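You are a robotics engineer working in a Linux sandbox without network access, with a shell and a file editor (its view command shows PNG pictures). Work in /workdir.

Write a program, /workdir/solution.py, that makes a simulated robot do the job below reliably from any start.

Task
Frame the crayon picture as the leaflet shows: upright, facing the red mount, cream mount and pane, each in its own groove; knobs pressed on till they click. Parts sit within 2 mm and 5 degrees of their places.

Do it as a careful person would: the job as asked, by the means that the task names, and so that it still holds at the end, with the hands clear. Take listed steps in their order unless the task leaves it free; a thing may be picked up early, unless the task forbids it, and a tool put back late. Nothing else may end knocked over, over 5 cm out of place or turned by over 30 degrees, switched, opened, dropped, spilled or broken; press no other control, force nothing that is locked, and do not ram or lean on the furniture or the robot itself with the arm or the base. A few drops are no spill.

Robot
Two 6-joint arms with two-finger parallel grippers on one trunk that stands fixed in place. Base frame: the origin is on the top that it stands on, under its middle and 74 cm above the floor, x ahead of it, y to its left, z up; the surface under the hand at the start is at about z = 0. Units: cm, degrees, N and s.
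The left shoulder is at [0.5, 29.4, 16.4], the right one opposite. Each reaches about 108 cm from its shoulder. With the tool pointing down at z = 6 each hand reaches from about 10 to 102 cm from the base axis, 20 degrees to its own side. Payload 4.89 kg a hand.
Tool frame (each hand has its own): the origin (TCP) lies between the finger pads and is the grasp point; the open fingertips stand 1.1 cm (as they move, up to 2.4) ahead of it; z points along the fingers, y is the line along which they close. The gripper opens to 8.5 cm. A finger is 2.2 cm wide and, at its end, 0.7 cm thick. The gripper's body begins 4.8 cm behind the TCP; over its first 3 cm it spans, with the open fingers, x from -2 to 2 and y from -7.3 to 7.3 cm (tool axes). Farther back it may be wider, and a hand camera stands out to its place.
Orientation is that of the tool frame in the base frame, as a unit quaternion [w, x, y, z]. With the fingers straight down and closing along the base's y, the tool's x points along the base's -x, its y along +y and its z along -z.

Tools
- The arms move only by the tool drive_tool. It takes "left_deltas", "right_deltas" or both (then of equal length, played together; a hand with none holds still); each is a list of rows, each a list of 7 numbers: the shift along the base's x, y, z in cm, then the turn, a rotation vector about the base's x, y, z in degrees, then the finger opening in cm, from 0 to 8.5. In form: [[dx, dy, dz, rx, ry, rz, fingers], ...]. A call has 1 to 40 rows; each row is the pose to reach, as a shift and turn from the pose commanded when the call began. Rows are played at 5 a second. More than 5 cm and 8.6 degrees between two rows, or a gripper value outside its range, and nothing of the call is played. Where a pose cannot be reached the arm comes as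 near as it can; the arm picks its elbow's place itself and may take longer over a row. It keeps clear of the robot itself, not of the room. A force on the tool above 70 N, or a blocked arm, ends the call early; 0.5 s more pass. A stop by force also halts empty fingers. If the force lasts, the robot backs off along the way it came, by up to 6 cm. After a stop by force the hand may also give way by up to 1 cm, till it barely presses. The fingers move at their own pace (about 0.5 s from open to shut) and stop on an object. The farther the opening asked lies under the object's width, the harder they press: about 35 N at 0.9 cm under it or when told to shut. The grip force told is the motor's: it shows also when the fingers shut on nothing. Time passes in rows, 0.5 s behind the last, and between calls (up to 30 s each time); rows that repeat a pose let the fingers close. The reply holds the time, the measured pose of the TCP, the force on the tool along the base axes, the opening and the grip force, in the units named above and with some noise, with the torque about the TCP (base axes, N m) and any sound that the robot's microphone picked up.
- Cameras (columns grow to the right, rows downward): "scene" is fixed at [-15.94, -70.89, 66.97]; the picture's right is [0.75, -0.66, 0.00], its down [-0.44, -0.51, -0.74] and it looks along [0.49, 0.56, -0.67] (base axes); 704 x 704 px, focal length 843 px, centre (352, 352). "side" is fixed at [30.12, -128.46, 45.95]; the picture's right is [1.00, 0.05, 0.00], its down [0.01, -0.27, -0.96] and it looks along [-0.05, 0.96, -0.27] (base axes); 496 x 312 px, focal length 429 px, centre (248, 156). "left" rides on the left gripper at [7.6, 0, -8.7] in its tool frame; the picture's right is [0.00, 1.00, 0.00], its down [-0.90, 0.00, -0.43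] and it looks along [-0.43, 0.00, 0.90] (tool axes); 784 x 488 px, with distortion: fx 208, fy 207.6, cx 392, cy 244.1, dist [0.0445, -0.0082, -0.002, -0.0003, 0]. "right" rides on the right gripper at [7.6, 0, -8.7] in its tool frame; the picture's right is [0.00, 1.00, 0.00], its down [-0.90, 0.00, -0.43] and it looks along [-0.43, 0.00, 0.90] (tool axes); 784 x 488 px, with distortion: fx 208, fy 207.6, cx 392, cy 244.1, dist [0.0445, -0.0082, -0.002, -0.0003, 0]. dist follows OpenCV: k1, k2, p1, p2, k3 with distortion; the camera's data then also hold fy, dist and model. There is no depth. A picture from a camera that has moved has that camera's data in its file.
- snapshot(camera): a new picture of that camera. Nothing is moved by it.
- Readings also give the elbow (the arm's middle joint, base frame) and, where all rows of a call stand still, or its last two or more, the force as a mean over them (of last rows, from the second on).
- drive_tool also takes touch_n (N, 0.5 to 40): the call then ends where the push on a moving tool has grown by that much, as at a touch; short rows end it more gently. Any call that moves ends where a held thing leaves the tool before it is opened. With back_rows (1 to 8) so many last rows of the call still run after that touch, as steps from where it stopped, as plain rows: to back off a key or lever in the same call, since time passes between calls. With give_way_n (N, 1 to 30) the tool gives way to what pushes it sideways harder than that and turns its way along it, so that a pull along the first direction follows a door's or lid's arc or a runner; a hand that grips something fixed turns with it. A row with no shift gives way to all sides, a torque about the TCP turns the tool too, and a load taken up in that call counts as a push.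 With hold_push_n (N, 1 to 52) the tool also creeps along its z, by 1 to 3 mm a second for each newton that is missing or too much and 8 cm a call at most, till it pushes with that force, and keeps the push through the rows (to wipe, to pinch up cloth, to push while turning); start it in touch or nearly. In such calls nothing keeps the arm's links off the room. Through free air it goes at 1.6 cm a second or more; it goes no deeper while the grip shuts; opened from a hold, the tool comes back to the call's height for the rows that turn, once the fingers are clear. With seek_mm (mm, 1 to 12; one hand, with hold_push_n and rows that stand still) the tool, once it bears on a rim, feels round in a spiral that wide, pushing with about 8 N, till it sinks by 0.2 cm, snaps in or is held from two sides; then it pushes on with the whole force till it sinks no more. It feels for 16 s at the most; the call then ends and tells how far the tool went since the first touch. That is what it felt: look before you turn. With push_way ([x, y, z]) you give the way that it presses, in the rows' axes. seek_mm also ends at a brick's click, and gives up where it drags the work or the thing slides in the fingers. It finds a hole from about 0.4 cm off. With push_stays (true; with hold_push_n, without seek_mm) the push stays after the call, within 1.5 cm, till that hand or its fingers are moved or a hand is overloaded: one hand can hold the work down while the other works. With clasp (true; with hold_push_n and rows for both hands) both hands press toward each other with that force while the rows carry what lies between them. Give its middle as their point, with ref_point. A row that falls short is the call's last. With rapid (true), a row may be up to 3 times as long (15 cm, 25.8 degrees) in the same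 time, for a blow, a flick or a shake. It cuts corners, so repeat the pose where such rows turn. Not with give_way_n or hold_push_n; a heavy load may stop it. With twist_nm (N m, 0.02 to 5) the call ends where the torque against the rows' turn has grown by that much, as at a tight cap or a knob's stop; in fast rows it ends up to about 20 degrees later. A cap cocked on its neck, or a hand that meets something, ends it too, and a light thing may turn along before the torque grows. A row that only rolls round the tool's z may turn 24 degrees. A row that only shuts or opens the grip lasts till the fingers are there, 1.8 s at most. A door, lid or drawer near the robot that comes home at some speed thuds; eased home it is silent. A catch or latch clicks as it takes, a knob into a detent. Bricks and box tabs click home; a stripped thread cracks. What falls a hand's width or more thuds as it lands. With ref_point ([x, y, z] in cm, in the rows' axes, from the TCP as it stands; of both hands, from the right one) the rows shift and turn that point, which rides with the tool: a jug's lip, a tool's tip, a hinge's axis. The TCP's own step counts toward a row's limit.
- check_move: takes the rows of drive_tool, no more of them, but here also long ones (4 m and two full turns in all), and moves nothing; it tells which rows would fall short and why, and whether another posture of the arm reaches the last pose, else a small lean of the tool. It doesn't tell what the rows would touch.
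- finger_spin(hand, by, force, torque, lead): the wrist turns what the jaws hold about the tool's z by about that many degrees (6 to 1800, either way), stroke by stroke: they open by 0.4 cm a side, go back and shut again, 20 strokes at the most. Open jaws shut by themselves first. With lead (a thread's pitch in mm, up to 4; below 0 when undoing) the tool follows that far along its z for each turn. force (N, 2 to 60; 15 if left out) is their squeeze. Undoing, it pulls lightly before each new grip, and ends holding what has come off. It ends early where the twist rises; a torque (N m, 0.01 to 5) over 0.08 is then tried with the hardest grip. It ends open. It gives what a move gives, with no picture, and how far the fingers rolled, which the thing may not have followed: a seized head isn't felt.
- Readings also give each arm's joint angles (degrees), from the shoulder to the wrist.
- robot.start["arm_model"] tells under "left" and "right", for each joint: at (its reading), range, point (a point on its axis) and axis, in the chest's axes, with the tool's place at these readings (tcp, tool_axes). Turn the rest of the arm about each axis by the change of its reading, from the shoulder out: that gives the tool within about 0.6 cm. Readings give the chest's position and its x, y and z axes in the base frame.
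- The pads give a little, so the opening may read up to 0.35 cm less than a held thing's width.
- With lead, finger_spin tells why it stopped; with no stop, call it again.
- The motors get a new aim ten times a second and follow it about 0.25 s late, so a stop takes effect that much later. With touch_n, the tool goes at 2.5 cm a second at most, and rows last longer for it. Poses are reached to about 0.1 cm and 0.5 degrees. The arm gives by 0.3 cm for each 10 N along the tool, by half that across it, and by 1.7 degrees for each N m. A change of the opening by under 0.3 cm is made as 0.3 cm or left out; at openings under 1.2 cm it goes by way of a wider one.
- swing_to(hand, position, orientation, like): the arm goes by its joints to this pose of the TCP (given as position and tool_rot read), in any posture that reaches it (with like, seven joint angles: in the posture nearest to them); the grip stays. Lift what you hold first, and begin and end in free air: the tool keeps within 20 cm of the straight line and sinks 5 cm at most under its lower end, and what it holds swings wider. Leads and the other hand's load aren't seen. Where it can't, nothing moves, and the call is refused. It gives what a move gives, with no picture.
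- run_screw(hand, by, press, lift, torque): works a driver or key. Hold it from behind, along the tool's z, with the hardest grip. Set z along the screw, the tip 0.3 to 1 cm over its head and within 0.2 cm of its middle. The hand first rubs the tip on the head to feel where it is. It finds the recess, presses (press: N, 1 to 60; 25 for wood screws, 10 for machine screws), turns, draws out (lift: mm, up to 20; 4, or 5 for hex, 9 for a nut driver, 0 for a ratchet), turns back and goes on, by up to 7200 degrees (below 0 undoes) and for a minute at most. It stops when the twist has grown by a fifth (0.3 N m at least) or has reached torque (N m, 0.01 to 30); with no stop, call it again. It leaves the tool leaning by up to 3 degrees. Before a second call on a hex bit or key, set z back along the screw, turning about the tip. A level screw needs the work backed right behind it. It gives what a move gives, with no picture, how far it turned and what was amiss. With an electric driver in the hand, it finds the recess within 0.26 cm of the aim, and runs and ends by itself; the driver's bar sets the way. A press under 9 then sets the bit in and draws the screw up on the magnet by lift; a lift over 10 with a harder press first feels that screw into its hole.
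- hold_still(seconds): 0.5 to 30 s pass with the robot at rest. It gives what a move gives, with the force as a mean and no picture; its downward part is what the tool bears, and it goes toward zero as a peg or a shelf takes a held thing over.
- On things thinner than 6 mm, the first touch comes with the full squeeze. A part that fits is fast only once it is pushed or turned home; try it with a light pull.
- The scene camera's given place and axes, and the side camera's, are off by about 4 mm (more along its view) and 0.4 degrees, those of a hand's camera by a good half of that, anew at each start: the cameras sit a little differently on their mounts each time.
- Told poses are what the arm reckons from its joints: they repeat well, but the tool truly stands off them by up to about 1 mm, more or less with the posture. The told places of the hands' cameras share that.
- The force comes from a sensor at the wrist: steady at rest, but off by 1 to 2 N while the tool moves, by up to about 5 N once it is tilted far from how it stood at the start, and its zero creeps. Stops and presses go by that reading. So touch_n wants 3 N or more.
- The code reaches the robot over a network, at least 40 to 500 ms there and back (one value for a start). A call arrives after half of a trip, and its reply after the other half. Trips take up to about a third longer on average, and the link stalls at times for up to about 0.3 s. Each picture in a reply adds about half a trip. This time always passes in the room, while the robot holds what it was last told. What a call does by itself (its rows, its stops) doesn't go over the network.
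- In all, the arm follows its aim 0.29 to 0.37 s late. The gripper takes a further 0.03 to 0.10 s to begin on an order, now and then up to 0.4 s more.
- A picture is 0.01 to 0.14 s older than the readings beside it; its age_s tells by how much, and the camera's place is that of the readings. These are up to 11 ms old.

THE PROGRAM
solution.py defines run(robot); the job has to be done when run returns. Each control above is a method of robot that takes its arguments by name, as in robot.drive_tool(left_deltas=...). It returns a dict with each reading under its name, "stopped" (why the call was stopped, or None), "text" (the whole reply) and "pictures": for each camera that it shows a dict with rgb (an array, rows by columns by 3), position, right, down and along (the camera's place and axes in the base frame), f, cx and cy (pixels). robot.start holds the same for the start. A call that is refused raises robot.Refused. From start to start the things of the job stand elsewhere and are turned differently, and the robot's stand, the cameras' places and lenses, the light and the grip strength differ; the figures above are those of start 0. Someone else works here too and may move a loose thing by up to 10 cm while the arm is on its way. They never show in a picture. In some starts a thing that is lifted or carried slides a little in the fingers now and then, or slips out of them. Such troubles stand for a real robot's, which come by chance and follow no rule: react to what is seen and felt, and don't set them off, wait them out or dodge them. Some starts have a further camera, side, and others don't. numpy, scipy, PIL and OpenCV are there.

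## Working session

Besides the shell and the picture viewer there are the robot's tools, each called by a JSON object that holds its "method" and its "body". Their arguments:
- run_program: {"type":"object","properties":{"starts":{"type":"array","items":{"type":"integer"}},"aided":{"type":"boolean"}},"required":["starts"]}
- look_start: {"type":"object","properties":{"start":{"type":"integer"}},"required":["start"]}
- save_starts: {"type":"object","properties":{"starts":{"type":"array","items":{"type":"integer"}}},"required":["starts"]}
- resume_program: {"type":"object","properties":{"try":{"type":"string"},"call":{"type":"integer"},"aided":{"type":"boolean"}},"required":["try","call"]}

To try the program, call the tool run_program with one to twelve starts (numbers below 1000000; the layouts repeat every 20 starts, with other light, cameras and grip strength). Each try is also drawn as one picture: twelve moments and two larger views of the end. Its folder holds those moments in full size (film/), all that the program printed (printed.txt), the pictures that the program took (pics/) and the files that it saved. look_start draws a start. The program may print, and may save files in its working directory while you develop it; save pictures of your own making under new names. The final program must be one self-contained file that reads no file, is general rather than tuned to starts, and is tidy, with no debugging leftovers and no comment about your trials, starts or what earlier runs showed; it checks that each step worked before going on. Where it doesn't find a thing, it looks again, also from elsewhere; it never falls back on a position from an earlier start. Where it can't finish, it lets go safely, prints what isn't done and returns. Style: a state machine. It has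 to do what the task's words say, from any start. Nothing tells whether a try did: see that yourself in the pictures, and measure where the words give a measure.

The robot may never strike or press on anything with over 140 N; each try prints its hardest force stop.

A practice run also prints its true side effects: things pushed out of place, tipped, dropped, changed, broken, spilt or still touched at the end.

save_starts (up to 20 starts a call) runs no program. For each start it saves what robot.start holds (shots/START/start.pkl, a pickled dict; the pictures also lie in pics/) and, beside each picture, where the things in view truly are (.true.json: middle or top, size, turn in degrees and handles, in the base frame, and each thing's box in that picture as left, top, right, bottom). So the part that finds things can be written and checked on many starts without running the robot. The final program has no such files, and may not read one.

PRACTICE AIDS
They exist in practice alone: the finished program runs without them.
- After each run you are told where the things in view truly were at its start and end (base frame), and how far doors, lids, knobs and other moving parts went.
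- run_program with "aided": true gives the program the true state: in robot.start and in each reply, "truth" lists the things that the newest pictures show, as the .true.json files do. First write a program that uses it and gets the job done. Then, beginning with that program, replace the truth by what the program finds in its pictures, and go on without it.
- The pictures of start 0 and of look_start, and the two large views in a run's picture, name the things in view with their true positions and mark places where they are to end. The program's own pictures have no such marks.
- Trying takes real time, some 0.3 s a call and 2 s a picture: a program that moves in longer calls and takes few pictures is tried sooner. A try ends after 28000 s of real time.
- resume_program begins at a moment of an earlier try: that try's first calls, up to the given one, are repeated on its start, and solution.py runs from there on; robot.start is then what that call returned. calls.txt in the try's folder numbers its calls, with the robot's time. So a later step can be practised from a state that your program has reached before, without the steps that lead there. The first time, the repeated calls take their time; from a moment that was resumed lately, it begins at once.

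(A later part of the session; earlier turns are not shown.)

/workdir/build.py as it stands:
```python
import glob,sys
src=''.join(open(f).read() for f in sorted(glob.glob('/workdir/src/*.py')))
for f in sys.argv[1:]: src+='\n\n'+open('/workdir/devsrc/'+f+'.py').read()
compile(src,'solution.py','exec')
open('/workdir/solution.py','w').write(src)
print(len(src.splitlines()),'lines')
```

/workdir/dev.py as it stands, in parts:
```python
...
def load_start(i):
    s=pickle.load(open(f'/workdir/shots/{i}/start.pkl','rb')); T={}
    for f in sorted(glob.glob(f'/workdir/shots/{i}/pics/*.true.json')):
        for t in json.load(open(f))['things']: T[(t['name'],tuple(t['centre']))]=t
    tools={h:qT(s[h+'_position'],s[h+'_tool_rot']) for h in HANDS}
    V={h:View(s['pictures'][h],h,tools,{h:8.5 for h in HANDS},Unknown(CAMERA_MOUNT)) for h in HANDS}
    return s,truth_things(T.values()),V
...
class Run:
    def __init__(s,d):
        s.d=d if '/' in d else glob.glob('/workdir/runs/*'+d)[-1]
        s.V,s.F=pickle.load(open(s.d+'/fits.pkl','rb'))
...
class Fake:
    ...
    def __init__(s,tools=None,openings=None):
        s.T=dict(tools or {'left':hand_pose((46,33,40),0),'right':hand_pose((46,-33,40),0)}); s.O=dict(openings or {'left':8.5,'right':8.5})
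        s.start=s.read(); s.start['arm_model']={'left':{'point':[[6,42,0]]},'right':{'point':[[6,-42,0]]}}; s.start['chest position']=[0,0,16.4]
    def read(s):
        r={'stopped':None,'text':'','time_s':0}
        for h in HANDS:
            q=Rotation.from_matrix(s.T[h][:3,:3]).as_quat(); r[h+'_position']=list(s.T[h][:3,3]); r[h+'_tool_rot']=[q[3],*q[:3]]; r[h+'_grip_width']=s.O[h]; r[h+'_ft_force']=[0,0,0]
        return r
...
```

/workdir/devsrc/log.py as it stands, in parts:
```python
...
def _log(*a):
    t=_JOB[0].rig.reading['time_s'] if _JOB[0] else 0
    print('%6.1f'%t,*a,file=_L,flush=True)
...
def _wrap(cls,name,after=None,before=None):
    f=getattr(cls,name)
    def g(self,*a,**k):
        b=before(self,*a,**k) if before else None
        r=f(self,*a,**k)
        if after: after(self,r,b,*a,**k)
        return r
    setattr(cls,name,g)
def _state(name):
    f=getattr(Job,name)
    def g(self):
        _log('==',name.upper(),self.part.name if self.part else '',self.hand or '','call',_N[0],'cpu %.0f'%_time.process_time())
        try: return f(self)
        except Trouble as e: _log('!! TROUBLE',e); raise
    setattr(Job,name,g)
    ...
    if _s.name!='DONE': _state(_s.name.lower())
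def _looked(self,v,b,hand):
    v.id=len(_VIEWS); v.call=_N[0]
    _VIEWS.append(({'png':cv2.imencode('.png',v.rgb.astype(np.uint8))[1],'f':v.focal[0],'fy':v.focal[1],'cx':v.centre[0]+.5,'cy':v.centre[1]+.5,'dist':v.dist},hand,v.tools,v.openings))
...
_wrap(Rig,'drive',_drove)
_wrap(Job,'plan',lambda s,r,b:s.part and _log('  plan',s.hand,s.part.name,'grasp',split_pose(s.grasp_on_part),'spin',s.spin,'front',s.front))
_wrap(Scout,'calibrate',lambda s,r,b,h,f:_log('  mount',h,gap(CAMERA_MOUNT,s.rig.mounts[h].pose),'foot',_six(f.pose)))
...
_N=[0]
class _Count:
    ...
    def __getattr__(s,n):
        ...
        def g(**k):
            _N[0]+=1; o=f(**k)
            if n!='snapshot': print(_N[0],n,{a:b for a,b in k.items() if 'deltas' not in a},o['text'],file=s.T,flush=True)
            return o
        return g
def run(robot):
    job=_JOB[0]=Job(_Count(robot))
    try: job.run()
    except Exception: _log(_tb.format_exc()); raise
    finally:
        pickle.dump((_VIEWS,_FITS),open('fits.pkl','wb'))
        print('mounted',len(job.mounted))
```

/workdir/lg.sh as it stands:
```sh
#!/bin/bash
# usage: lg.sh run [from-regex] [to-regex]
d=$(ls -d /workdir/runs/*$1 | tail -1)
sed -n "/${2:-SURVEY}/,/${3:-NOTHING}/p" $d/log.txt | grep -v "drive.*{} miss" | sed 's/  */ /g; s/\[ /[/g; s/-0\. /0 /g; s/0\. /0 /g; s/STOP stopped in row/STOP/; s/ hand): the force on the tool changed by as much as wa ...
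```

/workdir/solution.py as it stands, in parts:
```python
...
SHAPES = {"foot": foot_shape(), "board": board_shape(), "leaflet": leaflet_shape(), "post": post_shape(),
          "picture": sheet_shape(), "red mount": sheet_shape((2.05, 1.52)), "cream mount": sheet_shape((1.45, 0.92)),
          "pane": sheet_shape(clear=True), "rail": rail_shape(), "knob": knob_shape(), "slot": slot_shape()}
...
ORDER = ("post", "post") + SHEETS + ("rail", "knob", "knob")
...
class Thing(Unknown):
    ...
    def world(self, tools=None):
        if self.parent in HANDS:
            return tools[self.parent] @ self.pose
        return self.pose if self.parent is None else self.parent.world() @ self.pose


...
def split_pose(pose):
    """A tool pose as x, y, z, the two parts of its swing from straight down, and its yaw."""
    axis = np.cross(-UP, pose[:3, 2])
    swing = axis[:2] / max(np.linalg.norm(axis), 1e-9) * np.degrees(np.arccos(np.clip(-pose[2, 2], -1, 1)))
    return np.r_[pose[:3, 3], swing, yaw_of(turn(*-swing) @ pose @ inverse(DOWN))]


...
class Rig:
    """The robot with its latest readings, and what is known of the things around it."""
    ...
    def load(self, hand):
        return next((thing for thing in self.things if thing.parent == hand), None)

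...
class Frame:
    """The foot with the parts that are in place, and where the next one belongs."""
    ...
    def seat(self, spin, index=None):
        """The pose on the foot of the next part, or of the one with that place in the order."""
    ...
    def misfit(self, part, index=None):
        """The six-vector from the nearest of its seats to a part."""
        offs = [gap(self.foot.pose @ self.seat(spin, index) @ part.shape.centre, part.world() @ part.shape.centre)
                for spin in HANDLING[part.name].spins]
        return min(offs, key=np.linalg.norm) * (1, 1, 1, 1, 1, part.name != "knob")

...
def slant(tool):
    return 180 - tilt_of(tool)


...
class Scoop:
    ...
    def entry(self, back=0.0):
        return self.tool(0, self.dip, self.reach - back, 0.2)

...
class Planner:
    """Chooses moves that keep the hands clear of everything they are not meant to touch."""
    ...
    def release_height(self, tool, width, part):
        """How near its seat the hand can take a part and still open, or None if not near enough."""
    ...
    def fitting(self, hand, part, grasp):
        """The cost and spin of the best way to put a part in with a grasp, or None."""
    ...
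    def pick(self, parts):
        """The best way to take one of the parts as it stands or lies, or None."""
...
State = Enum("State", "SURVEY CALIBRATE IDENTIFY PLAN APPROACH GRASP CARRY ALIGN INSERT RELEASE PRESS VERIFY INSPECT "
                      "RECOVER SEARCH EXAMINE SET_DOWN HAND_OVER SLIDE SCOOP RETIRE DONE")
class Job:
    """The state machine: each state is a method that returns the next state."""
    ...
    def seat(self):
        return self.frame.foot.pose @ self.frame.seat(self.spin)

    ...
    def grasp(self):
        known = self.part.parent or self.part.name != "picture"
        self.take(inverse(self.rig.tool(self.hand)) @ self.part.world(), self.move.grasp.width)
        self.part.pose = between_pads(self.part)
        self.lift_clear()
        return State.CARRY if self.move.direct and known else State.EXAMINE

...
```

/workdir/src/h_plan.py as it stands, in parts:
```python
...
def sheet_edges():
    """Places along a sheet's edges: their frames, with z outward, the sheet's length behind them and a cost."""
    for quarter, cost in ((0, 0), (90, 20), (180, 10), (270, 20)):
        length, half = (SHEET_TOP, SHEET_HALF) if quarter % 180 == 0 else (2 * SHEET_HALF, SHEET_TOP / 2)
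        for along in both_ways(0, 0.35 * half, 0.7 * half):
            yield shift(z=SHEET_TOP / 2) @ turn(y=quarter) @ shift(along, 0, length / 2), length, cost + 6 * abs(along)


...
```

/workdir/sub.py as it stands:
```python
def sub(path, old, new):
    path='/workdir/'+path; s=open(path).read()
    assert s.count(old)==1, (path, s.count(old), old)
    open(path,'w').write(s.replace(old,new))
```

```bash
cd /workdir && python3 - <<'EOF'
from sub import sub
s=open('devsrc/log.py').read()
s=s.replace('''        _log('==',name.upper()''','''        _STATES.append((_N[0],name,_dump(self)))
        _log('==',name.upper()''')
s=s.replace('''def _state(name):''','''import io as _io
_STATES=[]
class _P(pickle.Pickler):
    def persistent_id(s,o):
        if isinstance(o,type) and globals().get(o.__name__) is o and o is not Rotation: return ('c',o.__name__)
        if isinstance(o,Shape): return ('s',[k for k,v in SHAPES.items() if v is o][0])
        if type(o).__name__=='_Count': return ('r',0)
def _dump(job):
    r,t=job.rig.reading,job.trouble; job.rig.reading={k:v for k,v in r.items() if k not in('pictures','truth')}; job.trouble=None
    b=_io.BytesIO(); _P(b).dump(job); job.rig.reading,job.trouble=r,t; return b.getvalue()
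def _load(data,robot):
    class U(pickle.Unpickler):
        def persistent_load(s,p): return globals()[p[1]] if p[0]=='c' else SHAPES[p[1]] if p[0]=='s' else robot
    return U(_io.BytesIO(data)).load()
def _state(name):''')
s=s.replace("_wrap(Job,'plan',lambda s,r,b:s.part and _log('  plan',s.hand,s.part.name,'grasp',split_pose(s.grasp_on_part),'spin',s.spin,'front',s.front))",
"_wrap(Job,'plan',lambda s,r,b:s.part and _log('  plan',s.hand,s.part.name,*(('grasp',split_pose(s.move.grasp.pose),'open',s.move.opening,'direct',s.move.direct) if r is State.APPROACH else ('entry',split_pose(s.move.entry()),'dip %.0f'%s.move.dip,s.move.reach,s.move.length) if r is State.SCOOP else (s.move[-1],))))\n_wrap(Scout,'find',lambda s,r,b,p,*a:_log('  FOUND',p.name,(p.world()@p.shape.centre)[:3,3],'z axis',p.world()[:3,2],'y axis',p.world()[:3,1],_truth(s.rig,p)))\n_wrap(Frame,'fits',lambda s,r,b,p,*a:_log('  misfit',p.name,s.misfit(p,*a)))")
s=s.replace("def _looked(","""def _truth(rig,p):
    w={'red mount':'red','cream mount':'cream','picture':'crayon'}.get(p.name,p.name)
    return [(t['centre'],t['yaw'],t['tilt']) for t in _TRUTH.values() if w in t['name']]
_TRUTH={}
def _looked(""")
s=s.replace("            _N[0]+=1; o=f(**k)\n","            _N[0]+=1; o=f(**k)\n            if o.get('truth'):\n                for nm in {t['name'] for t in o['truth']}:\n                    for i,t in enumerate([t for t in o['truth'] if t['name']==nm]): _TRUTH[nm,i]=t\n")
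a=s.index('def run(robot):')
s=s[:a]+'''RESUME=None
def run(robot):
    robot=_Count(robot)
    if RESUME:
        import base64
        _N[0]=RESUME[0]; job=_load(base64.b64decode(RESUME[2]),robot)
        for k,v in Job.__init__.__defaults__ or (): pass
        job.rig.reading=robot.start; first=[getattr(State,RESUME[1].upper())]; sv=Job.survey
        Job.survey=lambda s: first.pop() if first else sv(s)
    else: job=Job(robot)
    _JOB[0]=job
    try: job.run()
    except Exception: _log(_tb.format_exc()); raise
    finally:
        pickle.dump((_VIEWS,_FITS),open('fits.pkl','wb')); pickle.dump(_STATES,open('states.pkl','wb'))
        print('mounted',len(job.frame.parts) if job.frame else 0,'clicks',job.rig.clicks)
'''
s=s.replace("        for k,v in Job.__init__.__defaults__ or (): pass\n","")
open('devsrc/log.py','w').write(s)
open('build.py','w').write('''import glob,sys,pickle,base64
src=''.join(open(f).read() for f in sorted(glob.glob('/workdir/src/*.py')))
for f in sys.argv[1:]:
    if f.startswith('@'):
        run,call,*name=f[1:].split(':'); S=pickle.load(open(glob.glob('/workdir/runs/*'+run)[-1]+'/states.pkl','rb'))
        n,st,data=[s for s in S if s[0]==int(call) and (not name or s[1]==name[0])][0]; print('resume',n,st)
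        src+='\\nRESUME=%r\\n'%((n,name[1] if len(name)>1 else st,base64.b64encode(data)),)
    elif '=' in f: src+='\\n'+f+'\\n'
    else: src+='\\n\\n'+open('/workdir/devsrc/'+f+'.py').read()
compile(src,'solution.py','exec')
open('/workdir/solution.py','w').write(src)
print(len(src.splitlines()),'lines')
''')
EOF
python3 build.py log
cat > tmp/p1.py <<'EOF'
exec(open('/workdir/dev.py').read())
import time,sys
for L in map(int,sys.argv[1:]):
    s,T,_=load_start(L); rig=Rig(Fake()); rig.things=T; foot=[t for t in T if t.name=='foot'][0]
    fr=Frame(foot); pl=Planner(rig,fr); out=[]
    for name in ORDER:
        parts=[t for t in T if t.name==name and t not in fr.parts]; t0=time.time()
        p=pl.pick(parts)
        if not p: out.append(name+' NONE'); part=parts[0]; spin=0
        else:
            f=pl.fitting(p.hand,p.part,p.grasp); part=p.part; spin=f[1] if f else 0
            g=split_pose(p.grasp.pose); h=f and pl.release_height(foot.pose@fr.seat(spin)@p.grasp.pose,p.grasp.width,part)
            out.append('%s %s%s l%.0f x%.0f h%s s%d %.1fs'%(name[:4],p.hand[0],'' if p.direct else ' INDIRECT',slant(p.grasp.pose),g[0],h and round(h,1),spin,time.time()-t0))
        part.pose,part.parent=fr.seat(spin),foot; fr.parts.append(part)
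    print(L,' | '.join(out),flush=True)
EOF
ls shots; python3 tmp/p1.py 0 1 2 3 5 7 9 13 16 2>&1 | cut -c1-330
```

```text
2272 lines
0
1
10
11
12
13
14
15
16
17
18
19
2
3
4
5
6
7
8
9
0 post r l0 x0 h0.0 s0 0.2s | post r l0 x-0 h0.0 s0 0.1s | pict l l0 x-0 h0.0 s180 0.3s | red  l l0 x-0 h3.4 s180 0.6s | crea l l0 x-0 h3.4 s180 0.5s | pane l l0 x-0 h3.4 s180 0.4s | rail r l0 x-0 h0.0 s180 0.2s | knob r l20 x-0 h0.0 s120 2.7s | knob r l20 x-1 h0.0 s60 2.4s
1 post r l0 x-0 h0.0 s0 0.2s | post r l0 x0 h0.0 s0 0.1s | pict l l0 x0 h0.0 s180 0.3s | red  l l0 x0 h3.4 s180 0.6s | crea l l0 x0 h3.4 s180 0.5s | pane l l0 x0 h3.4 s180 0.4s | rail r l0 x-0 h0.0 s0 0.2s | knob r l0 x0 h0.0 s300 4.2s | knob r l10 x-0 h0.2 s330 1.2s
2 post r l0 x-0 h0.0 s0 0.2s | post r l0 x0 h0.0 s0 0.1s | pict l l0 x0 h0.0 s0 0.3s | red  l l0 x0 h3.4 s0 0.6s | crea l l0 x-6 h3.4 s0 1.2s | pane l l0 x0 h3.4 s0 0.4s | rail r l0 x-0 h0.0 s0 0.2s | knob r l0 x0 h0.0 s210 4.3s | knob r l0 x0 h0.0 s180 2.4s
3 post r l0 x0 h0.0 s0 0.2s | post r l0 x-0 h0.0 s0 0.1s | pict l l0 x0 h0.0 s180 0.3s | red  l l0 x0 h3.4 s180 0.6s | crea l l20 x0 h3.6 s180 1.1s | pane l l0 x0 h3.4 s180 0.4s | rail r l0 x-0 h0.0 s180 0.2s | knob r l10 x0 h0.2 s60 5.2s | knob r l10 x0 h0.2 s60 0.9s
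5 post r l0 x0 h0.0 s0 0.1s | post r l0 x-0 h0.0 s0 0.1s | pict l l0 x0 h0.0 s180 0.2s | red  l l0 x0 h3.4 s180 0.4s | crea l l10 x0 h3.6 s180 0.6s | pane l l0 x0 h3.4 s180 0.3s | rail r l0 x-0 h0.0 s180 0.2s | knob r l0 x0 h0.0 s0 4.6s | knob r l10 x-0 h0.2 s30 0.7s
7 post r l0 x0 h0.0 s0 0.2s | post r l0 x0 h0.0 s0 0.1s | pict l l0 x0 h0.0 s180 0.3s | red  l l0 x0 h3.4 s180 0.6s | crea r l0 x0 h3.4 s180 1.5s | pane l l0 x0 h3.4 s180 0.3s | rail r l0 x-0 h0.0 s0 0.2s | knob r l0 x0 h0.0 s330 1.8s | knob r l10 x-0 h0.2 s330 1.1s
9 post r l0 x0 h0.0 s0 0.1s | post r l0 x-0 h0.0 s0 0.1s | pict l l0 x-0 h0.0 s180 0.2s | red  l l0 x-0 h3.4 s180 0.5s | crea l l0 x-0 h3.4 s180 0.5s | pane l l0 x-0 h3.4 s180 0.3s | rail r l0 x-0 h0.0 s180 0.2s | knob r l0 x-0 h0.0 s210 2.9s | knob r l10 x0 h0.2 s120 1.0s
13 post r l0 x-0 h0.0 s0 0.1s | post r l0 x0 h0.0 s0 0.1s | pict l l0 x0 h0.0 s0 0.3s | red  l l0 x0 h3.4 s0 0.5s | crea l l0 x-0 h3.4 s0 0.5s | pane l l0 x0 h3.4 s0 0.4s | rail r l0 x-0 h0.0 s0 0.2s | knob r l0 x-0 h0.0 s240 3.7s | knob r l0 x-0 h0.0 s210 1.6s
16 post r l0 x-0 h0.0 s0 0.1s | post r l0 x0 h0.0 s0 0.1s | pict l l0 x-0 h0.0 s0 0.3s | red  l l0 x-0 h3.4 s0 0.5s | crea l l10 x0 h3.6 s0 0.5s | pane l l0 x-0 h3.4 s0 0.5s | rail r l0 x-0 h0.0 s0 0.2s | knob r l0 x0 h0.0 s270 3.6s | knob r l0 x-0 h0.0 s330 1.6s
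```

```bash
cd /workdir && sed -i 's/cost + 6 \* abs(along)/cost + 9 * abs(along)/' src/h_plan.py && python3 build.py log
```

```text
2272 lines
```

{"method": "run_program", "body": {"starts": [43,21,103,107], "aided": true}}

```text
start 43: the program ran to its end; ended at 2431 s after 587 calls; force stops 0; side effects: none; picture: runs/026_start43/film.png
truly, at the start (base frame, cm): slate frame foot middle [34.8, 0.0, 1.3], turned -92.0 degrees; grooved frame post middle [40.7, -37.6, 8.8], turned -82.0 degrees; grooved frame post middle [41.7, -45.0, 8.8], turned -82.0 degrees; frame top rail middle [33.8, -31.5, 3.3], turned 8.0 degrees; mounted crayon picture middle [28.4, 33.1, 6.7], turned -109.0 degrees; red window mount middle [40.2, 29.0, 6.6], turned -109.0 degrees; cream window mount middle [22.6, 35.1, 6.6], turned -109.0 degrees; acrylic pane middle [34.2, 31.0, 6.6], turned -109.0 degrees; brass frame knob middle [28.8, -39.2, 2.7], turned -82.0 degrees; brass frame knob middle [29.8, -46.6, 2.7], turned -82.0 degrees; picture frame leaflet middle [62.5, -2.5, 13.3], turned -90.0 degrees; frame parts board middle [34.9, -39.4, 1.6], turned -82.0 degrees; sheet board middle [32.3, 31.7, 0.9], turned -109.0 degrees
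truly, at the end (base frame, cm): slate frame foot middle [34.8, 0.0, 1.3], turned -92.0 degrees; grooved frame post middle [34.0, 8.5, 10.8], turned -92.0 degrees; grooved frame post middle [33.5, -9.4, 10.8], turned 88.0 degrees; frame top rail middle [33.8, -31.5, 3.3], turned 8.0 degrees; mounted crayon picture middle [34.8, -0.5, 10.0], turned -92.0 degrees; red window mount middle [34.1, -0.4, 10.0], turned -92.0 degrees; cream window mount middle [33.4, -0.4, 10.0], turned -92.0 degrees; acrylic pane middle [34.3, 31.0, 6.6], turned -109.0 degrees; brass frame knob middle [28.8, -39.2, 2.7], turned -82.0 degrees; brass frame knob middle [29.8, -46.6, 2.7], turned -82.0 degrees; frame parts board middle [34.9, -39.4, 1.6], turned -82.0 degrees; sheet board middle [32.3, 31.7, 0.9], turned -109.0 degrees
verify: the cream mount is not in its place
grasp: the fingers do not have the cream mount as they should
verify: the cream mount is not in its place
solution.py:1564: RuntimeWarning: invalid value encountered in scalar divide
  return [(angle, self.tool(angle, self.dip * (1 - angle / last), self.reach))
plan: there is no clear grasp for the cream mount
approach: the fingers met something at the cream mount
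plan: there is no clear grasp for the cream mount
plan: there is no clear grasp for the cream mount
plan: there is no clear grasp for the cream mount
plan: there is no clear grasp for the cream mount
approach: the fingers met something at the cream mount
grasp: the fingers do not have the cream mount as they should
verify: the cream mount is not in its place
plan: there is no clear grasp for the cream mount
plan: there is no clear grasp for the cream mount
mounted 4 clicks 0

start 21: the program ran to its end; ended at 929 s after 319 calls; force stops 0; side effects: none; picture: runs/026_start21/film.png
truly, at the start (base frame, cm): slate frame foot middle [31.3, 2.1, 1.3], turned -24.0 degrees; grooved frame post middle [40.8, -33.3, 8.8], turned -95.0 degrees; grooved frame post middle [40.2, -40.8, 8.8], turned -95.0 degrees; frame top rail middle [35.4, -25.9, 3.3], turned -5.0 degrees; mounted crayon picture middle [30.1, 28.8, 6.7], turned -81.0 degrees; red window mount middle [42.4, 30.7, 6.6], turned -81.0 degrees; cream window mount middle [24.0, 27.8, 6.6], turned -81.0 degrees; acrylic pane middle [36.2, 29.7, 6.6], turned -81.0 degrees; brass frame knob middle [28.9, -32.3, 2.7], turned -95.0 degrees; brass frame knob middle [28.2, -39.8, 2.7], turned -95.0 degrees; picture frame leaflet middle [62.6, 1.7, 13.3], turned -91.0 degrees; sheet board middle [34.1, 29.4, 0.9], turned -81.0 degrees; frame parts board middle [34.8, -33.8, 1.6], turned -95.0 degrees
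truly, at the end (base frame, cm): slate frame foot middle [31.3, 2.1, 1.3], turned -24.0 degrees; grooved frame post middle [39.5, -1.5, 9.4], turned 157.0 degrees; grooved frame post middle [23.0, 5.7, 9.4], turned -24.0 degrees; frame top rail middle [31.3, 2.1, 15.7], turned -23.0 degrees; mounted crayon picture middle [31.7, 3.1, 8.7], turned -24.0 degrees; red window mount middle [31.4, 2.4, 8.7], turned -24.0 degrees; cream window mount middle [31.2, 1.8, 8.7], turned -24.0 degrees; acrylic pane middle [30.9, 1.1, 8.7], turned -24.0 degrees; brass frame knob middle [22.7, 5.8, 17.3], turned -56.0 degrees; brass frame knob middle [39.8, -1.6, 17.3], turned -84.0 degrees; frame parts board middle [34.8, -33.8, 1.6], turned -95.0 degrees; sheet board middle [34.1, 29.4, 0.9], turned -81.0 degrees
grasp: the knob did not come along
mounted 9 clicks 2

start 103: the program ran to its end; ended at 2739 s after 639 calls; force stops 0; side effects: none; picture: runs/026_start103/film.png
truly, at the start (base frame, cm): slate frame foot middle [34.8, 0.0, 1.3], turned -92.0 degrees; grooved frame post middle [40.7, -37.6, 8.8], turned -82.0 degrees; grooved frame post middle [41.7, -45.0, 8.8], turned -82.0 degrees; frame top rail middle [33.8, -31.5, 3.3], turned 8.0 degrees; mounted crayon picture middle [28.4, 33.1, 6.7], turned -109.0 degrees; red window mount middle [40.2, 29.0, 6.6], turned -109.0 degrees; cream window mount middle [22.6, 35.1, 6.6], turned -109.0 degrees; acrylic pane middle [34.2, 31.0, 6.6], turned -109.0 degrees; brass frame knob middle [28.8, -39.2, 2.7], turned -82.0 degrees; brass frame knob middle [29.8, -46.6, 2.7], turned -82.0 degrees; picture frame leaflet middle [62.5, -2.5, 13.3], turned -90.0 degrees; frame parts board middle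 [34.9, -39.4, 1.6], turned -82.0 degrees; sheet board middle [32.3, 31.7, 0.9], turned -109.0 degrees
truly, at the end (base frame, cm): slate frame foot middle [34.8, 0.0, 1.3], turned -92.0 degrees; grooved frame post middle [44.4, -17.7, 1.0], turned -179.0 degrees; grooved frame post middle [34.4, -9.0, 9.4], turned 88.0 degrees; frame top rail middle [33.8, -31.5, 3.3], turned 8.0 degrees; mounted crayon picture middle [28.4, 33.1, 6.7], turned -109.0 degrees; red window mount middle [40.2, 29.0, 6.6], turned -109.0 degrees; cream window mount middle [22.6, 35.1, 6.6], turned -109.0 degrees; acrylic pane middle [34.2, 31.0, 6.6], turned -109.0 degrees; brass frame knob middle [28.8, -39.2, 2.7], turned -82.0 degrees; brass frame knob middle [29.8, -46.6, 2.7], turned -82.0 degrees; frame parts board middle [34.9, -39.4, 1.6], turned -82.0 degrees; sheet board middle [32.3, 31.7, 0.9], turned -109.0 degrees
carry: the right arm did not arrive (stopped in row 36 (right hand): the held thing left the tool; the commanded pose is now the measured one)
carry: there is no clear way for the post
carry: there is no clear way for the post
carry: there is no clear way for the post
carry: there is no clear way for the post
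carry: there is no clear way for the post
carry: there is no clear way for the post
carry: there is no clear way for the post
carry: there is no clear way for the post
carry: there is no clear way for the post
carry: there is no clear way for the post
plan: there is no clear grasp for the post
plan: there is no clear grasp for the post
plan: there is no clear grasp for the post
plan: there is no clear grasp for the post
plan: there is no clear grasp for the post
plan: there is no clear grasp for the post
plan: there is no clear grasp for the post
plan: there is no clear grasp for the post
plan: there is no clear grasp for the post
plan: there is no clear grasp for the post
plan: there is no clear grasp for the post
plan: there is no clear grasp for the post
plan: there is no clear grasp for the post
plan: there is no clear grasp for the post
mounted 1 clicks 0

start 107: the program ran to its end; ended at 1305 s after 323 calls; force stops 0; side effects: frame post1 is still touched; picture: runs/026_start107/film.png
truly, at the start (base frame, cm): slate frame foot middle [35.4, 6.1, 1.3], turned -45.0 degrees; grooved frame post middle [40.4, -27.0, 8.8], turned -96.0 degrees; grooved frame post middle [39.7, -34.5, 8.8], turned -96.0 degrees; frame top rail middle [35.2, -19.5, 3.3], turned -6.0 degrees; mounted crayon picture middle [27.2, 39.3, 6.7], turned -80.0 degrees; red window mount middle [39.4, 41.6, 6.6], turned -80.0 degrees; cream window mount middle [21.2, 38.2, 6.6], turned -80.0 degrees; acrylic pane middle [33.3, 40.4, 6.6], turned -80.0 degrees; brass frame knob middle [28.5, -25.8, 2.7], turned -96.0 degrees; brass frame knob middle [27.7, -33.3, 2.7], turned -96.0 degrees; picture frame leaflet middle [60.8, 9.7, 13.3], turned -92.0 degrees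; frame parts board middle [34.4, -27.4, 1.6], turned -96.0 degrees; sheet board middle [31.2, 40.0, 0.9], turned -80.0 degrees
truly, at the end (base frame, cm): slate frame foot middle [35.4, 6.1, 1.3], turned -45.0 degrees; grooved frame post middle [36.4, 5.2, 3.6], turned -45.0 degrees; grooved frame post middle [45.9, -33.1, 35.3], turned 180.0 degrees; frame top rail middle [35.2, -19.5, 3.3], turned -6.0 degrees; mounted crayon picture middle [27.2, 39.3, 6.7], turned -80.0 degrees; red window mount middle [39.4, 41.6, 6.6], turned -80.0 degrees; cream window mount middle [21.2, 38.2, 6.6], turned -80.0 degrees; acrylic pane middle [33.3, 40.4, 6.6], turned -80.0 degrees; brass frame knob middle [28.5, -25.8, 2.7], turned -96.0 degrees; brass frame knob middle [27.7, -33.3, 2.7], turned -96.0 degrees; frame parts board middle [34.4, -27.4, 1.6], turned -96.0 degrees; picture frame leaflet middle [60.8, 9.7, 13.3], turned -92.0 degrees; sheet board middle [31.2, 40.0, 0.9], turned -80.0 degrees
carry: the right arm did not arrive (stopped in row 5 (right hand): the held thing left the tool; the commanded pose is now the measured one)
verify: the post is not where it was
carry: there is no clear way for the post
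carry: there is no clear way for the post
carry: there is no clear way for the post
carry: there is no clear way for the post
carry: there is no clear way for the post
carry: there is no clear way for the post
carry: there is no clear way for the post
carry: there is no clear way for the post
carry: there is no clear way for the post
carry: there is no clear way for the post
carry: there is no clear way for the post
mounted 0 clicks 0
```

```bash
cd /workdir; W=220 ./lg.sh 026_start43 "PLAN" "RECOVER" | grep -v "fit#.*\(board\|foot\)" | awk 'NR<45 || NR>95' | head -100
```

```text
 104.8 == PLAN call 38 cpu 31
 104.8 plan right post grasp [0 0 12.9 0 0 0 ] open 6.0 direct True
 104.8 == APPROACH post right call 38 cpu 31
 114.5 fit#22 post [14] 0.82 moved [0.04 -0.01 -0.02 0.1 -0.07 -0.27]
 120.0 drive right {'touch_n': 5} miss [-0.05 -0.06 0.05 -0.22 0.04 -0.02] F [0.5 0.3 0.1] open 6.01 
 120.0 == GRASP post right call 44 cpu 32
 127.1 drive right {'touch_n': 15} rel [-35.92 -8.48 1.42 -0.11 -0.49 -171.15] F [0.2 0.4 -0.6] open 3.61 
 129.1 == CARRY post right call 48 cpu 32
 150.2 == ALIGN post right call 51 cpu 37
 150.2 fit#29 post [16, 17] 0.79 moved [-0.01 0.01 0.52 0.01 -0.21 0.07]
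 150.2 fit#32 post [16, 17] 0.55 moved [-0.05 0.01 0.08 0.09 4.16 0.13]
 150.2 joint#33 [16, 17] foot 0.74 [0.02 0.01 -0.03 0 0 0.09] | post 0.77 [0.01 0 -0.01 0 0 -0.01] off [0.04 0 -0.04 -0.07 0.11 0 ]
 168.3 drive right {'touch_n': 6} rel [0.03 -0.09 4.37 -0.01 -0.13 -0.17] F [-0.2 0.1 -0.2] open 3.61 
 168.3 fit#39 post [18, 19] 0.78 moved [-0.02 0.01 0.01 0.01 -0.03 0 ]
 168.3 fit#42 post [18, 19] 0.56 moved [0.17 0.01 0.03 -0.04 -2.23 0.13]
 168.3 joint#43 [18, 19] foot 0.74 [0.02 0.01 -0.02 0 0 0.08] | post 0.77 [0.01 0 -0.01 -0.01 0.04 -0.03] off [0.04 0.03 -0.05 -0.08 0.1 -0.01]
 189.8 drive right {'touch_n': 3} rel [-0.02 0.03 1.79 0.01 -0.13 -0.09] F [0.3 0.5 -0.8] open 3.61 
 189.8 == INSERT post right call 59 cpu 68
 194.0 drive right {'touch_n': 12} rel [-0.02 0 0.62 0.01 -0.13 -0.09] F [0 0.2 -0.5] open 3.61 
 195.5 drive right {'touch_n': 12} rel [-0.04 0.02 0.28 0.01 -0.13 -0.09] F [0.1 0.3 -0.3] open 3.61 
 198.8 drive right {'touch_n': 12} rel [0.03 -0.01 -0.03 0.01 -0.13 -0.09] F [-0.3 0.6 1. ] open 3.61 STOP 12 (right) touch
 198.8 == RELEASE post right call 62 cpu 68
 203.9 == VERIFY post right call 64 cpu 68
 203.9 fit#49 post [20, 21] 0.77 moved [-0.02 0.03 -0.01 0.06 -0.02 -0.05]
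 203.9 misfit post [-0.02 0.03 -0.01 0.06 -0.02 -0.05]
 203.9 == PLAN right call 66 cpu 69
 203.9 plan right post grasp [0 0 12.9 0 0 180 ] open 6.0 direct True
 203.9 == APPROACH post right call 66 cpu 69
 213.6 fit#55 post [22] 0.85 moved [-0.05 0 -0.02 0.03 0.05 -0.26]
 219.5 drive right {'touch_n': 5} miss [-0.03 -0.02 -0.01 -0.18 -0.12 -0.04] F [0.1 0.3 0.7] open 6.05 
 219.5 == GRASP post right call 72 cpu 71
 226.8 drive right {'touch_n': 15} rel [46.37 7.05 1.4 -0.18 0.08 9.41] F [0.8 0.5 -0.8] open 3.61 
 228.7 == CARRY post right call 76 cpu 71
 242.9 == ALIGN post right call 78 cpu 73
 242.9 fit#62 post [24, 25] 0.81 moved [-0.04 0.01 0.05 0.01 0.36 0.15]
 242.9 fit#65 post [24, 25] 0.69 moved [-0.09 0.01 0.03 -0.04 -0.31 0.18]
 242.9 joint#66 [24, 25] foot 0.73 [0.01 0 0.01 0 0 0.05] | post 0.80 [0.01 0 0 0.01 0.12 0.01] | post 0.00 [0 -0.02 0 0.01 0 -0.03] off [-0.01 0.06 0 -0.01 0.14 0.02]
 262.6 drive right {'touch_n': 3} rel [-0.03 0.02 1.81 0.08 -0.15 -0.14] F [0.2 0.3 0.4] open 3.61 
 262.6 == INSERT post right call 82 cpu 87
 266.9 drive right {'touch_n': 12} rel [-0.06 -0.01 0.58 -0.09 0.17 -0.14] F [0 -0.3 -1. ] open 3.61 
 271.0 drive right {'touch_n': 12} rel [-0.09 0 -0.03 -0.01 0.09 -0.14] F [0.1 0 1.5] open 3.61 STOP 17 (right) touch
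 271.0 == RELEASE post right call 84 cpu 87
 276.3 == VERIFY post right call 86 cpu 87
 276.3 fit#72 post [26, 27] 0.80 moved [-0.04 0.02 0 0.1 0.06 -0.49]
 455.5 fit#148 red mount [41, 42] 0.64 moved [0 0 -1.34 -0.22 -0.16 -0.14]
 455.5 misfit red mount [0 0.04 -0.09 -0.45 -0.1 -0.23]
 455.5 == PLAN left call 144 cpu 139
 455.5 plan left cream mount grasp [-0.07 0 11.28 0 -20 180 ] open 2.6 direct True
 455.5 == APPROACH cream mount left call 144 cpu 140
 466.3 fit#154 cream mount [43] 0.80 moved [-0.01 0.01 0 -0.51 0 0.07]
 472.4 drive left {'touch_n': 5} miss [-0.05 -0.03 -0.01 0.12 -0.18 0.03] F [0.6 0.6 1.6] open 2.60 
 475.6 == GRASP cream mount left call 152 cpu 141
 482.1 drive left {'touch_n': 15} rel [34.77 13.14 -0.01 2.41 -0.37 -17.22] F [0.1 0.4 0.5] open 0.15 
 484.1 == CARRY cream mount left call 156 cpu 141
 496.1 == ALIGN cream mount left call 158 cpu 143
 496.1 fit#161 cream mount [45, 46] 0.67 moved [-0.01 -0.02 0.07 -0.3 0.07 -0.2 ]
 496.1 fit#164 cream mount [45, 46] 0.65 moved [0.04 -0.01 -0.07 -0.27 0.44 -0.19]
 496.1 joint#165 [45, 46] foot 0.70 [0 -0.01 0.01 -0.01 0 0 ] | cream mount 0.67 [-0.01 -0.01 -0.01 -0.02 -0.03 0.05] | post 0.75 [-0.01 0.03 0 -0.05 0.01 -0.03] | post 0.71 [0 0 0 0.01 0 0.11] off [-0.04 -0.1 -0.12 -0.0
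 514.2 drive left {'touch_n': 3} rel [0.03 -0.04 12.76 -0.2 0.08 0.1 ] F [0.2 0 1.6] open 0.15 
 514.2 == INSERT cream mount left call 162 cpu 155
 518.6 drive left {'touch_n': 4} rel [0.03 -0.02 11.53 -0.2 0.08 0.1 ] F [0.3 0.2 1.3] open 0.15 
 525.0 drive left {'touch_n': 4} rel [0.02 -0.05 3.93 -0.2 0.08 0.1 ] F [-0.3 0.1 2. ] open 0.15 
 527.1 drive left {'touch_n': 4} rel [0.01 -0.04 3.55 -0.2 0.08 0.1 ] F [0.1 0.5 0.9] open 0.15 
 527.1 == RELEASE cream mount left call 165 cpu 155
 531.8 == VERIFY cream mount left call 168 cpu 155
 531.8 fit#173 cream mount [48, 49] 0.87 moved [-0.01 0 -0.61 -1.18 -0.02 0.1 ]
 531.8 fit#176 cream mount [48, 49] 0.68 moved [0.01 0 -0.18 -0.62 -0.02 0.07]
 531.8 fit#179 cream mount [48, 49] 0.58 moved [0.01 -0.04 0.03 -0.45 0.04 0.13]
 531.8 misfit cream mount [-0.01 0 -0.61 -1.18 -0.02 0.1 ]
 531.8 !! TROUBLE the cream mount is not in its place
 531.8 == RECOVER cream mount left call 170 cpu 157
 660.7 == PLAN cream mount left call 201 cpu 254
 660.7 plan left cream mount grasp [0 0 12.69 0 0 180 ] open 2.6 direct True
 660.7 == APPROACH cream mount left call 201 cpu 255
 691.6 fit#260 cream mount [60] 0.81 moved [0.01 0.01 -0.01 0.44 -0.07 1.08]
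 696.5 drive left {'touch_n': 5} miss [-0.02 0.01 -0.04 0.01 0.12 -0.03] F [-0.5 -0.3 0.8] open 2.60 
 698.6 == GRASP cream mount left call 209 cpu 256
 707.1 !! TROUBLE the fingers do not have the cream mount as they should
 707.1 == RECOVER cream mount left call 211 cpu 256
 928.4 == PLAN cream mount left call 267 cpu 392
 928.4 !! TROUBLE there is no clear grasp for the cream mount
 928.4 == RECOVER cream mount left call 267 cpu 394
1053.9 == PLAN cream mount left call 293 cpu 494
1053.9 plan left cream mount grasp [0 0 12.69 0 0 180 ] open 2.6 direct True
1053.9 == APPROACH cream mount left call 293 cpu 495
1078.9 fit#464 cream mount [90] 0.49 moved [-0.03 0 0 0.16 -0.32 0.11]
1082.9 drive left {'touch_n': 5} miss [0.04 -0.03 -2.16 -0.02 -0.14 -0.28] F [-0.6 -0.5 1. ] open 2.55 STOP 6 (left) touch
1082.9 !! TROUBLE the fingers met something at the cream mount
1082.9 == RECOVER cream mount left call 299 cpu 496
1191.0 == PLAN cream mount left call 326 cpu 589
1191.0 !! TROUBLE there is no clear grasp for the cream mount
1191.0 == RECOVER cream mount left call 326 cpu 592
1374.3 == PLAN cream mount left call 361 cpu 715
1374.3 !! TROUBLE there is no clear grasp for the cream mount
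1374.3 == RECOVER cream mount left call 361 cpu 716
1529.8 == PLAN cream mount left call 394 cpu 815
1529.8 !! TROUBLE there is no clear grasp for the cream mount
1529.8 == RECOVER cream mount left call 394 cpu 817
1659.5 == PLAN cream mount left call 423 cpu 914
1659.5 !! TROUBLE there is no clear grasp for the cream mount
```

View /workdir/runs/026_start43/film.png

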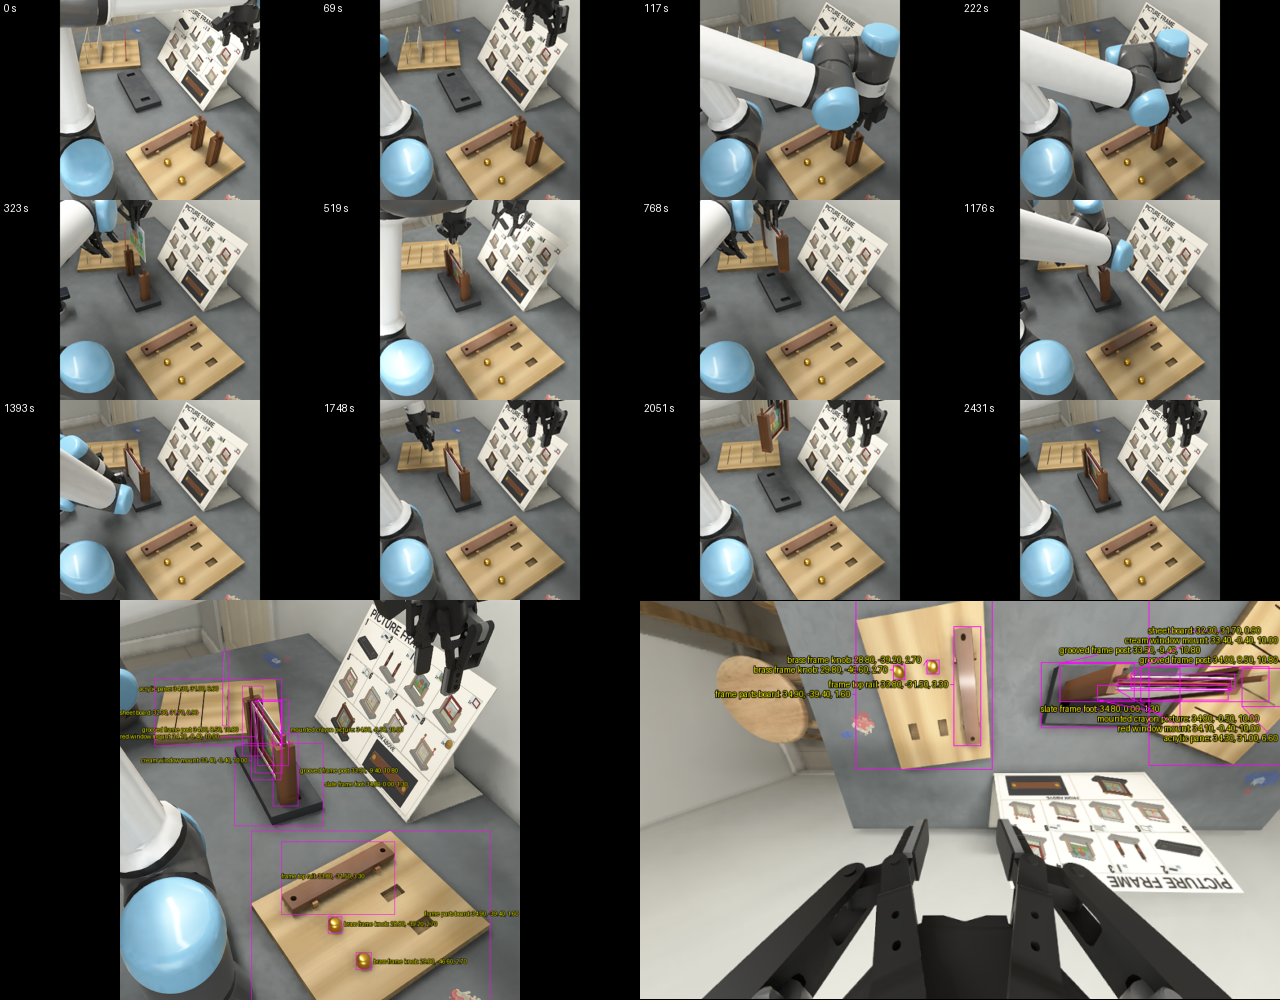

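```bash
cd /workdir; ls; wc -l src/*.py; cat build.py; cat lg.sh
```

```text
build.py
dev.py
devsrc
lg.sh
mont.py
pics
runs
shots
solution.py
src
src_v1
start0
sub.py
t1.py
t2.py
t3.py
t4.py
tmp
   107 src/a_base.py
   165 src/b_shapes.py
   276 src/c_vision.py
   126 src/d_find.py
   126 src/d_hunt.py
    88 src/e_arm.py
   254 src/f_rig.py
   277 src/g_scout.py
   311 src/h_plan.py
   436 src/i_job.py
  2166 total
import glob,sys,pickle,base64
src=''.join(open(f).read() for f in sorted(glob.glob('/workdir/src/*.py')))
for f in sys.argv[1:]:
    if f.startswith('@'):
        run,call,*name=f[1:].split(':'); S=pickle.load(open(glob.glob('/workdir/runs/*'+run)[-1]+'/states.pkl','rb'))
        n,st,data=[s for s in S if s[0]==int(call) and (not name or s[1]==name[0])][0]; print('resume',n,st)
        src+='\nRESUME=%r\n'%((n,name[1] if len(name)>1 else st,base64.b64encode(data)),)
    elif '=' in f: src+='\n'+f+'\n'
    else: src+='\n\n'+open('/workdir/devsrc/'+f+'.py').read()
compile(src,'solution.py','exec')
open('/workdir/solution.py','w').write(src)
print(len(src.splitlines()),'lines')
#!/bin/bash
# usage: lg.sh run [from-regex] [to-regex]
d=$(ls -d /workdir/runs/*$1 | tail -1)
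sed -n "/${2:-SURVEY}/,/${3:-NOTHING}/p" $d/log.txt | grep -v "drive.*{} miss" | sed 's/  */ /g; s/\[ /[/g; s/-0\. /0 /g; s/0\. /0 /g; s/STOP stopped in row/STOP/; s/ hand): the force on the tool changed by as much as was asked.*/) touch/' | cut -c1-${W:-190}
```

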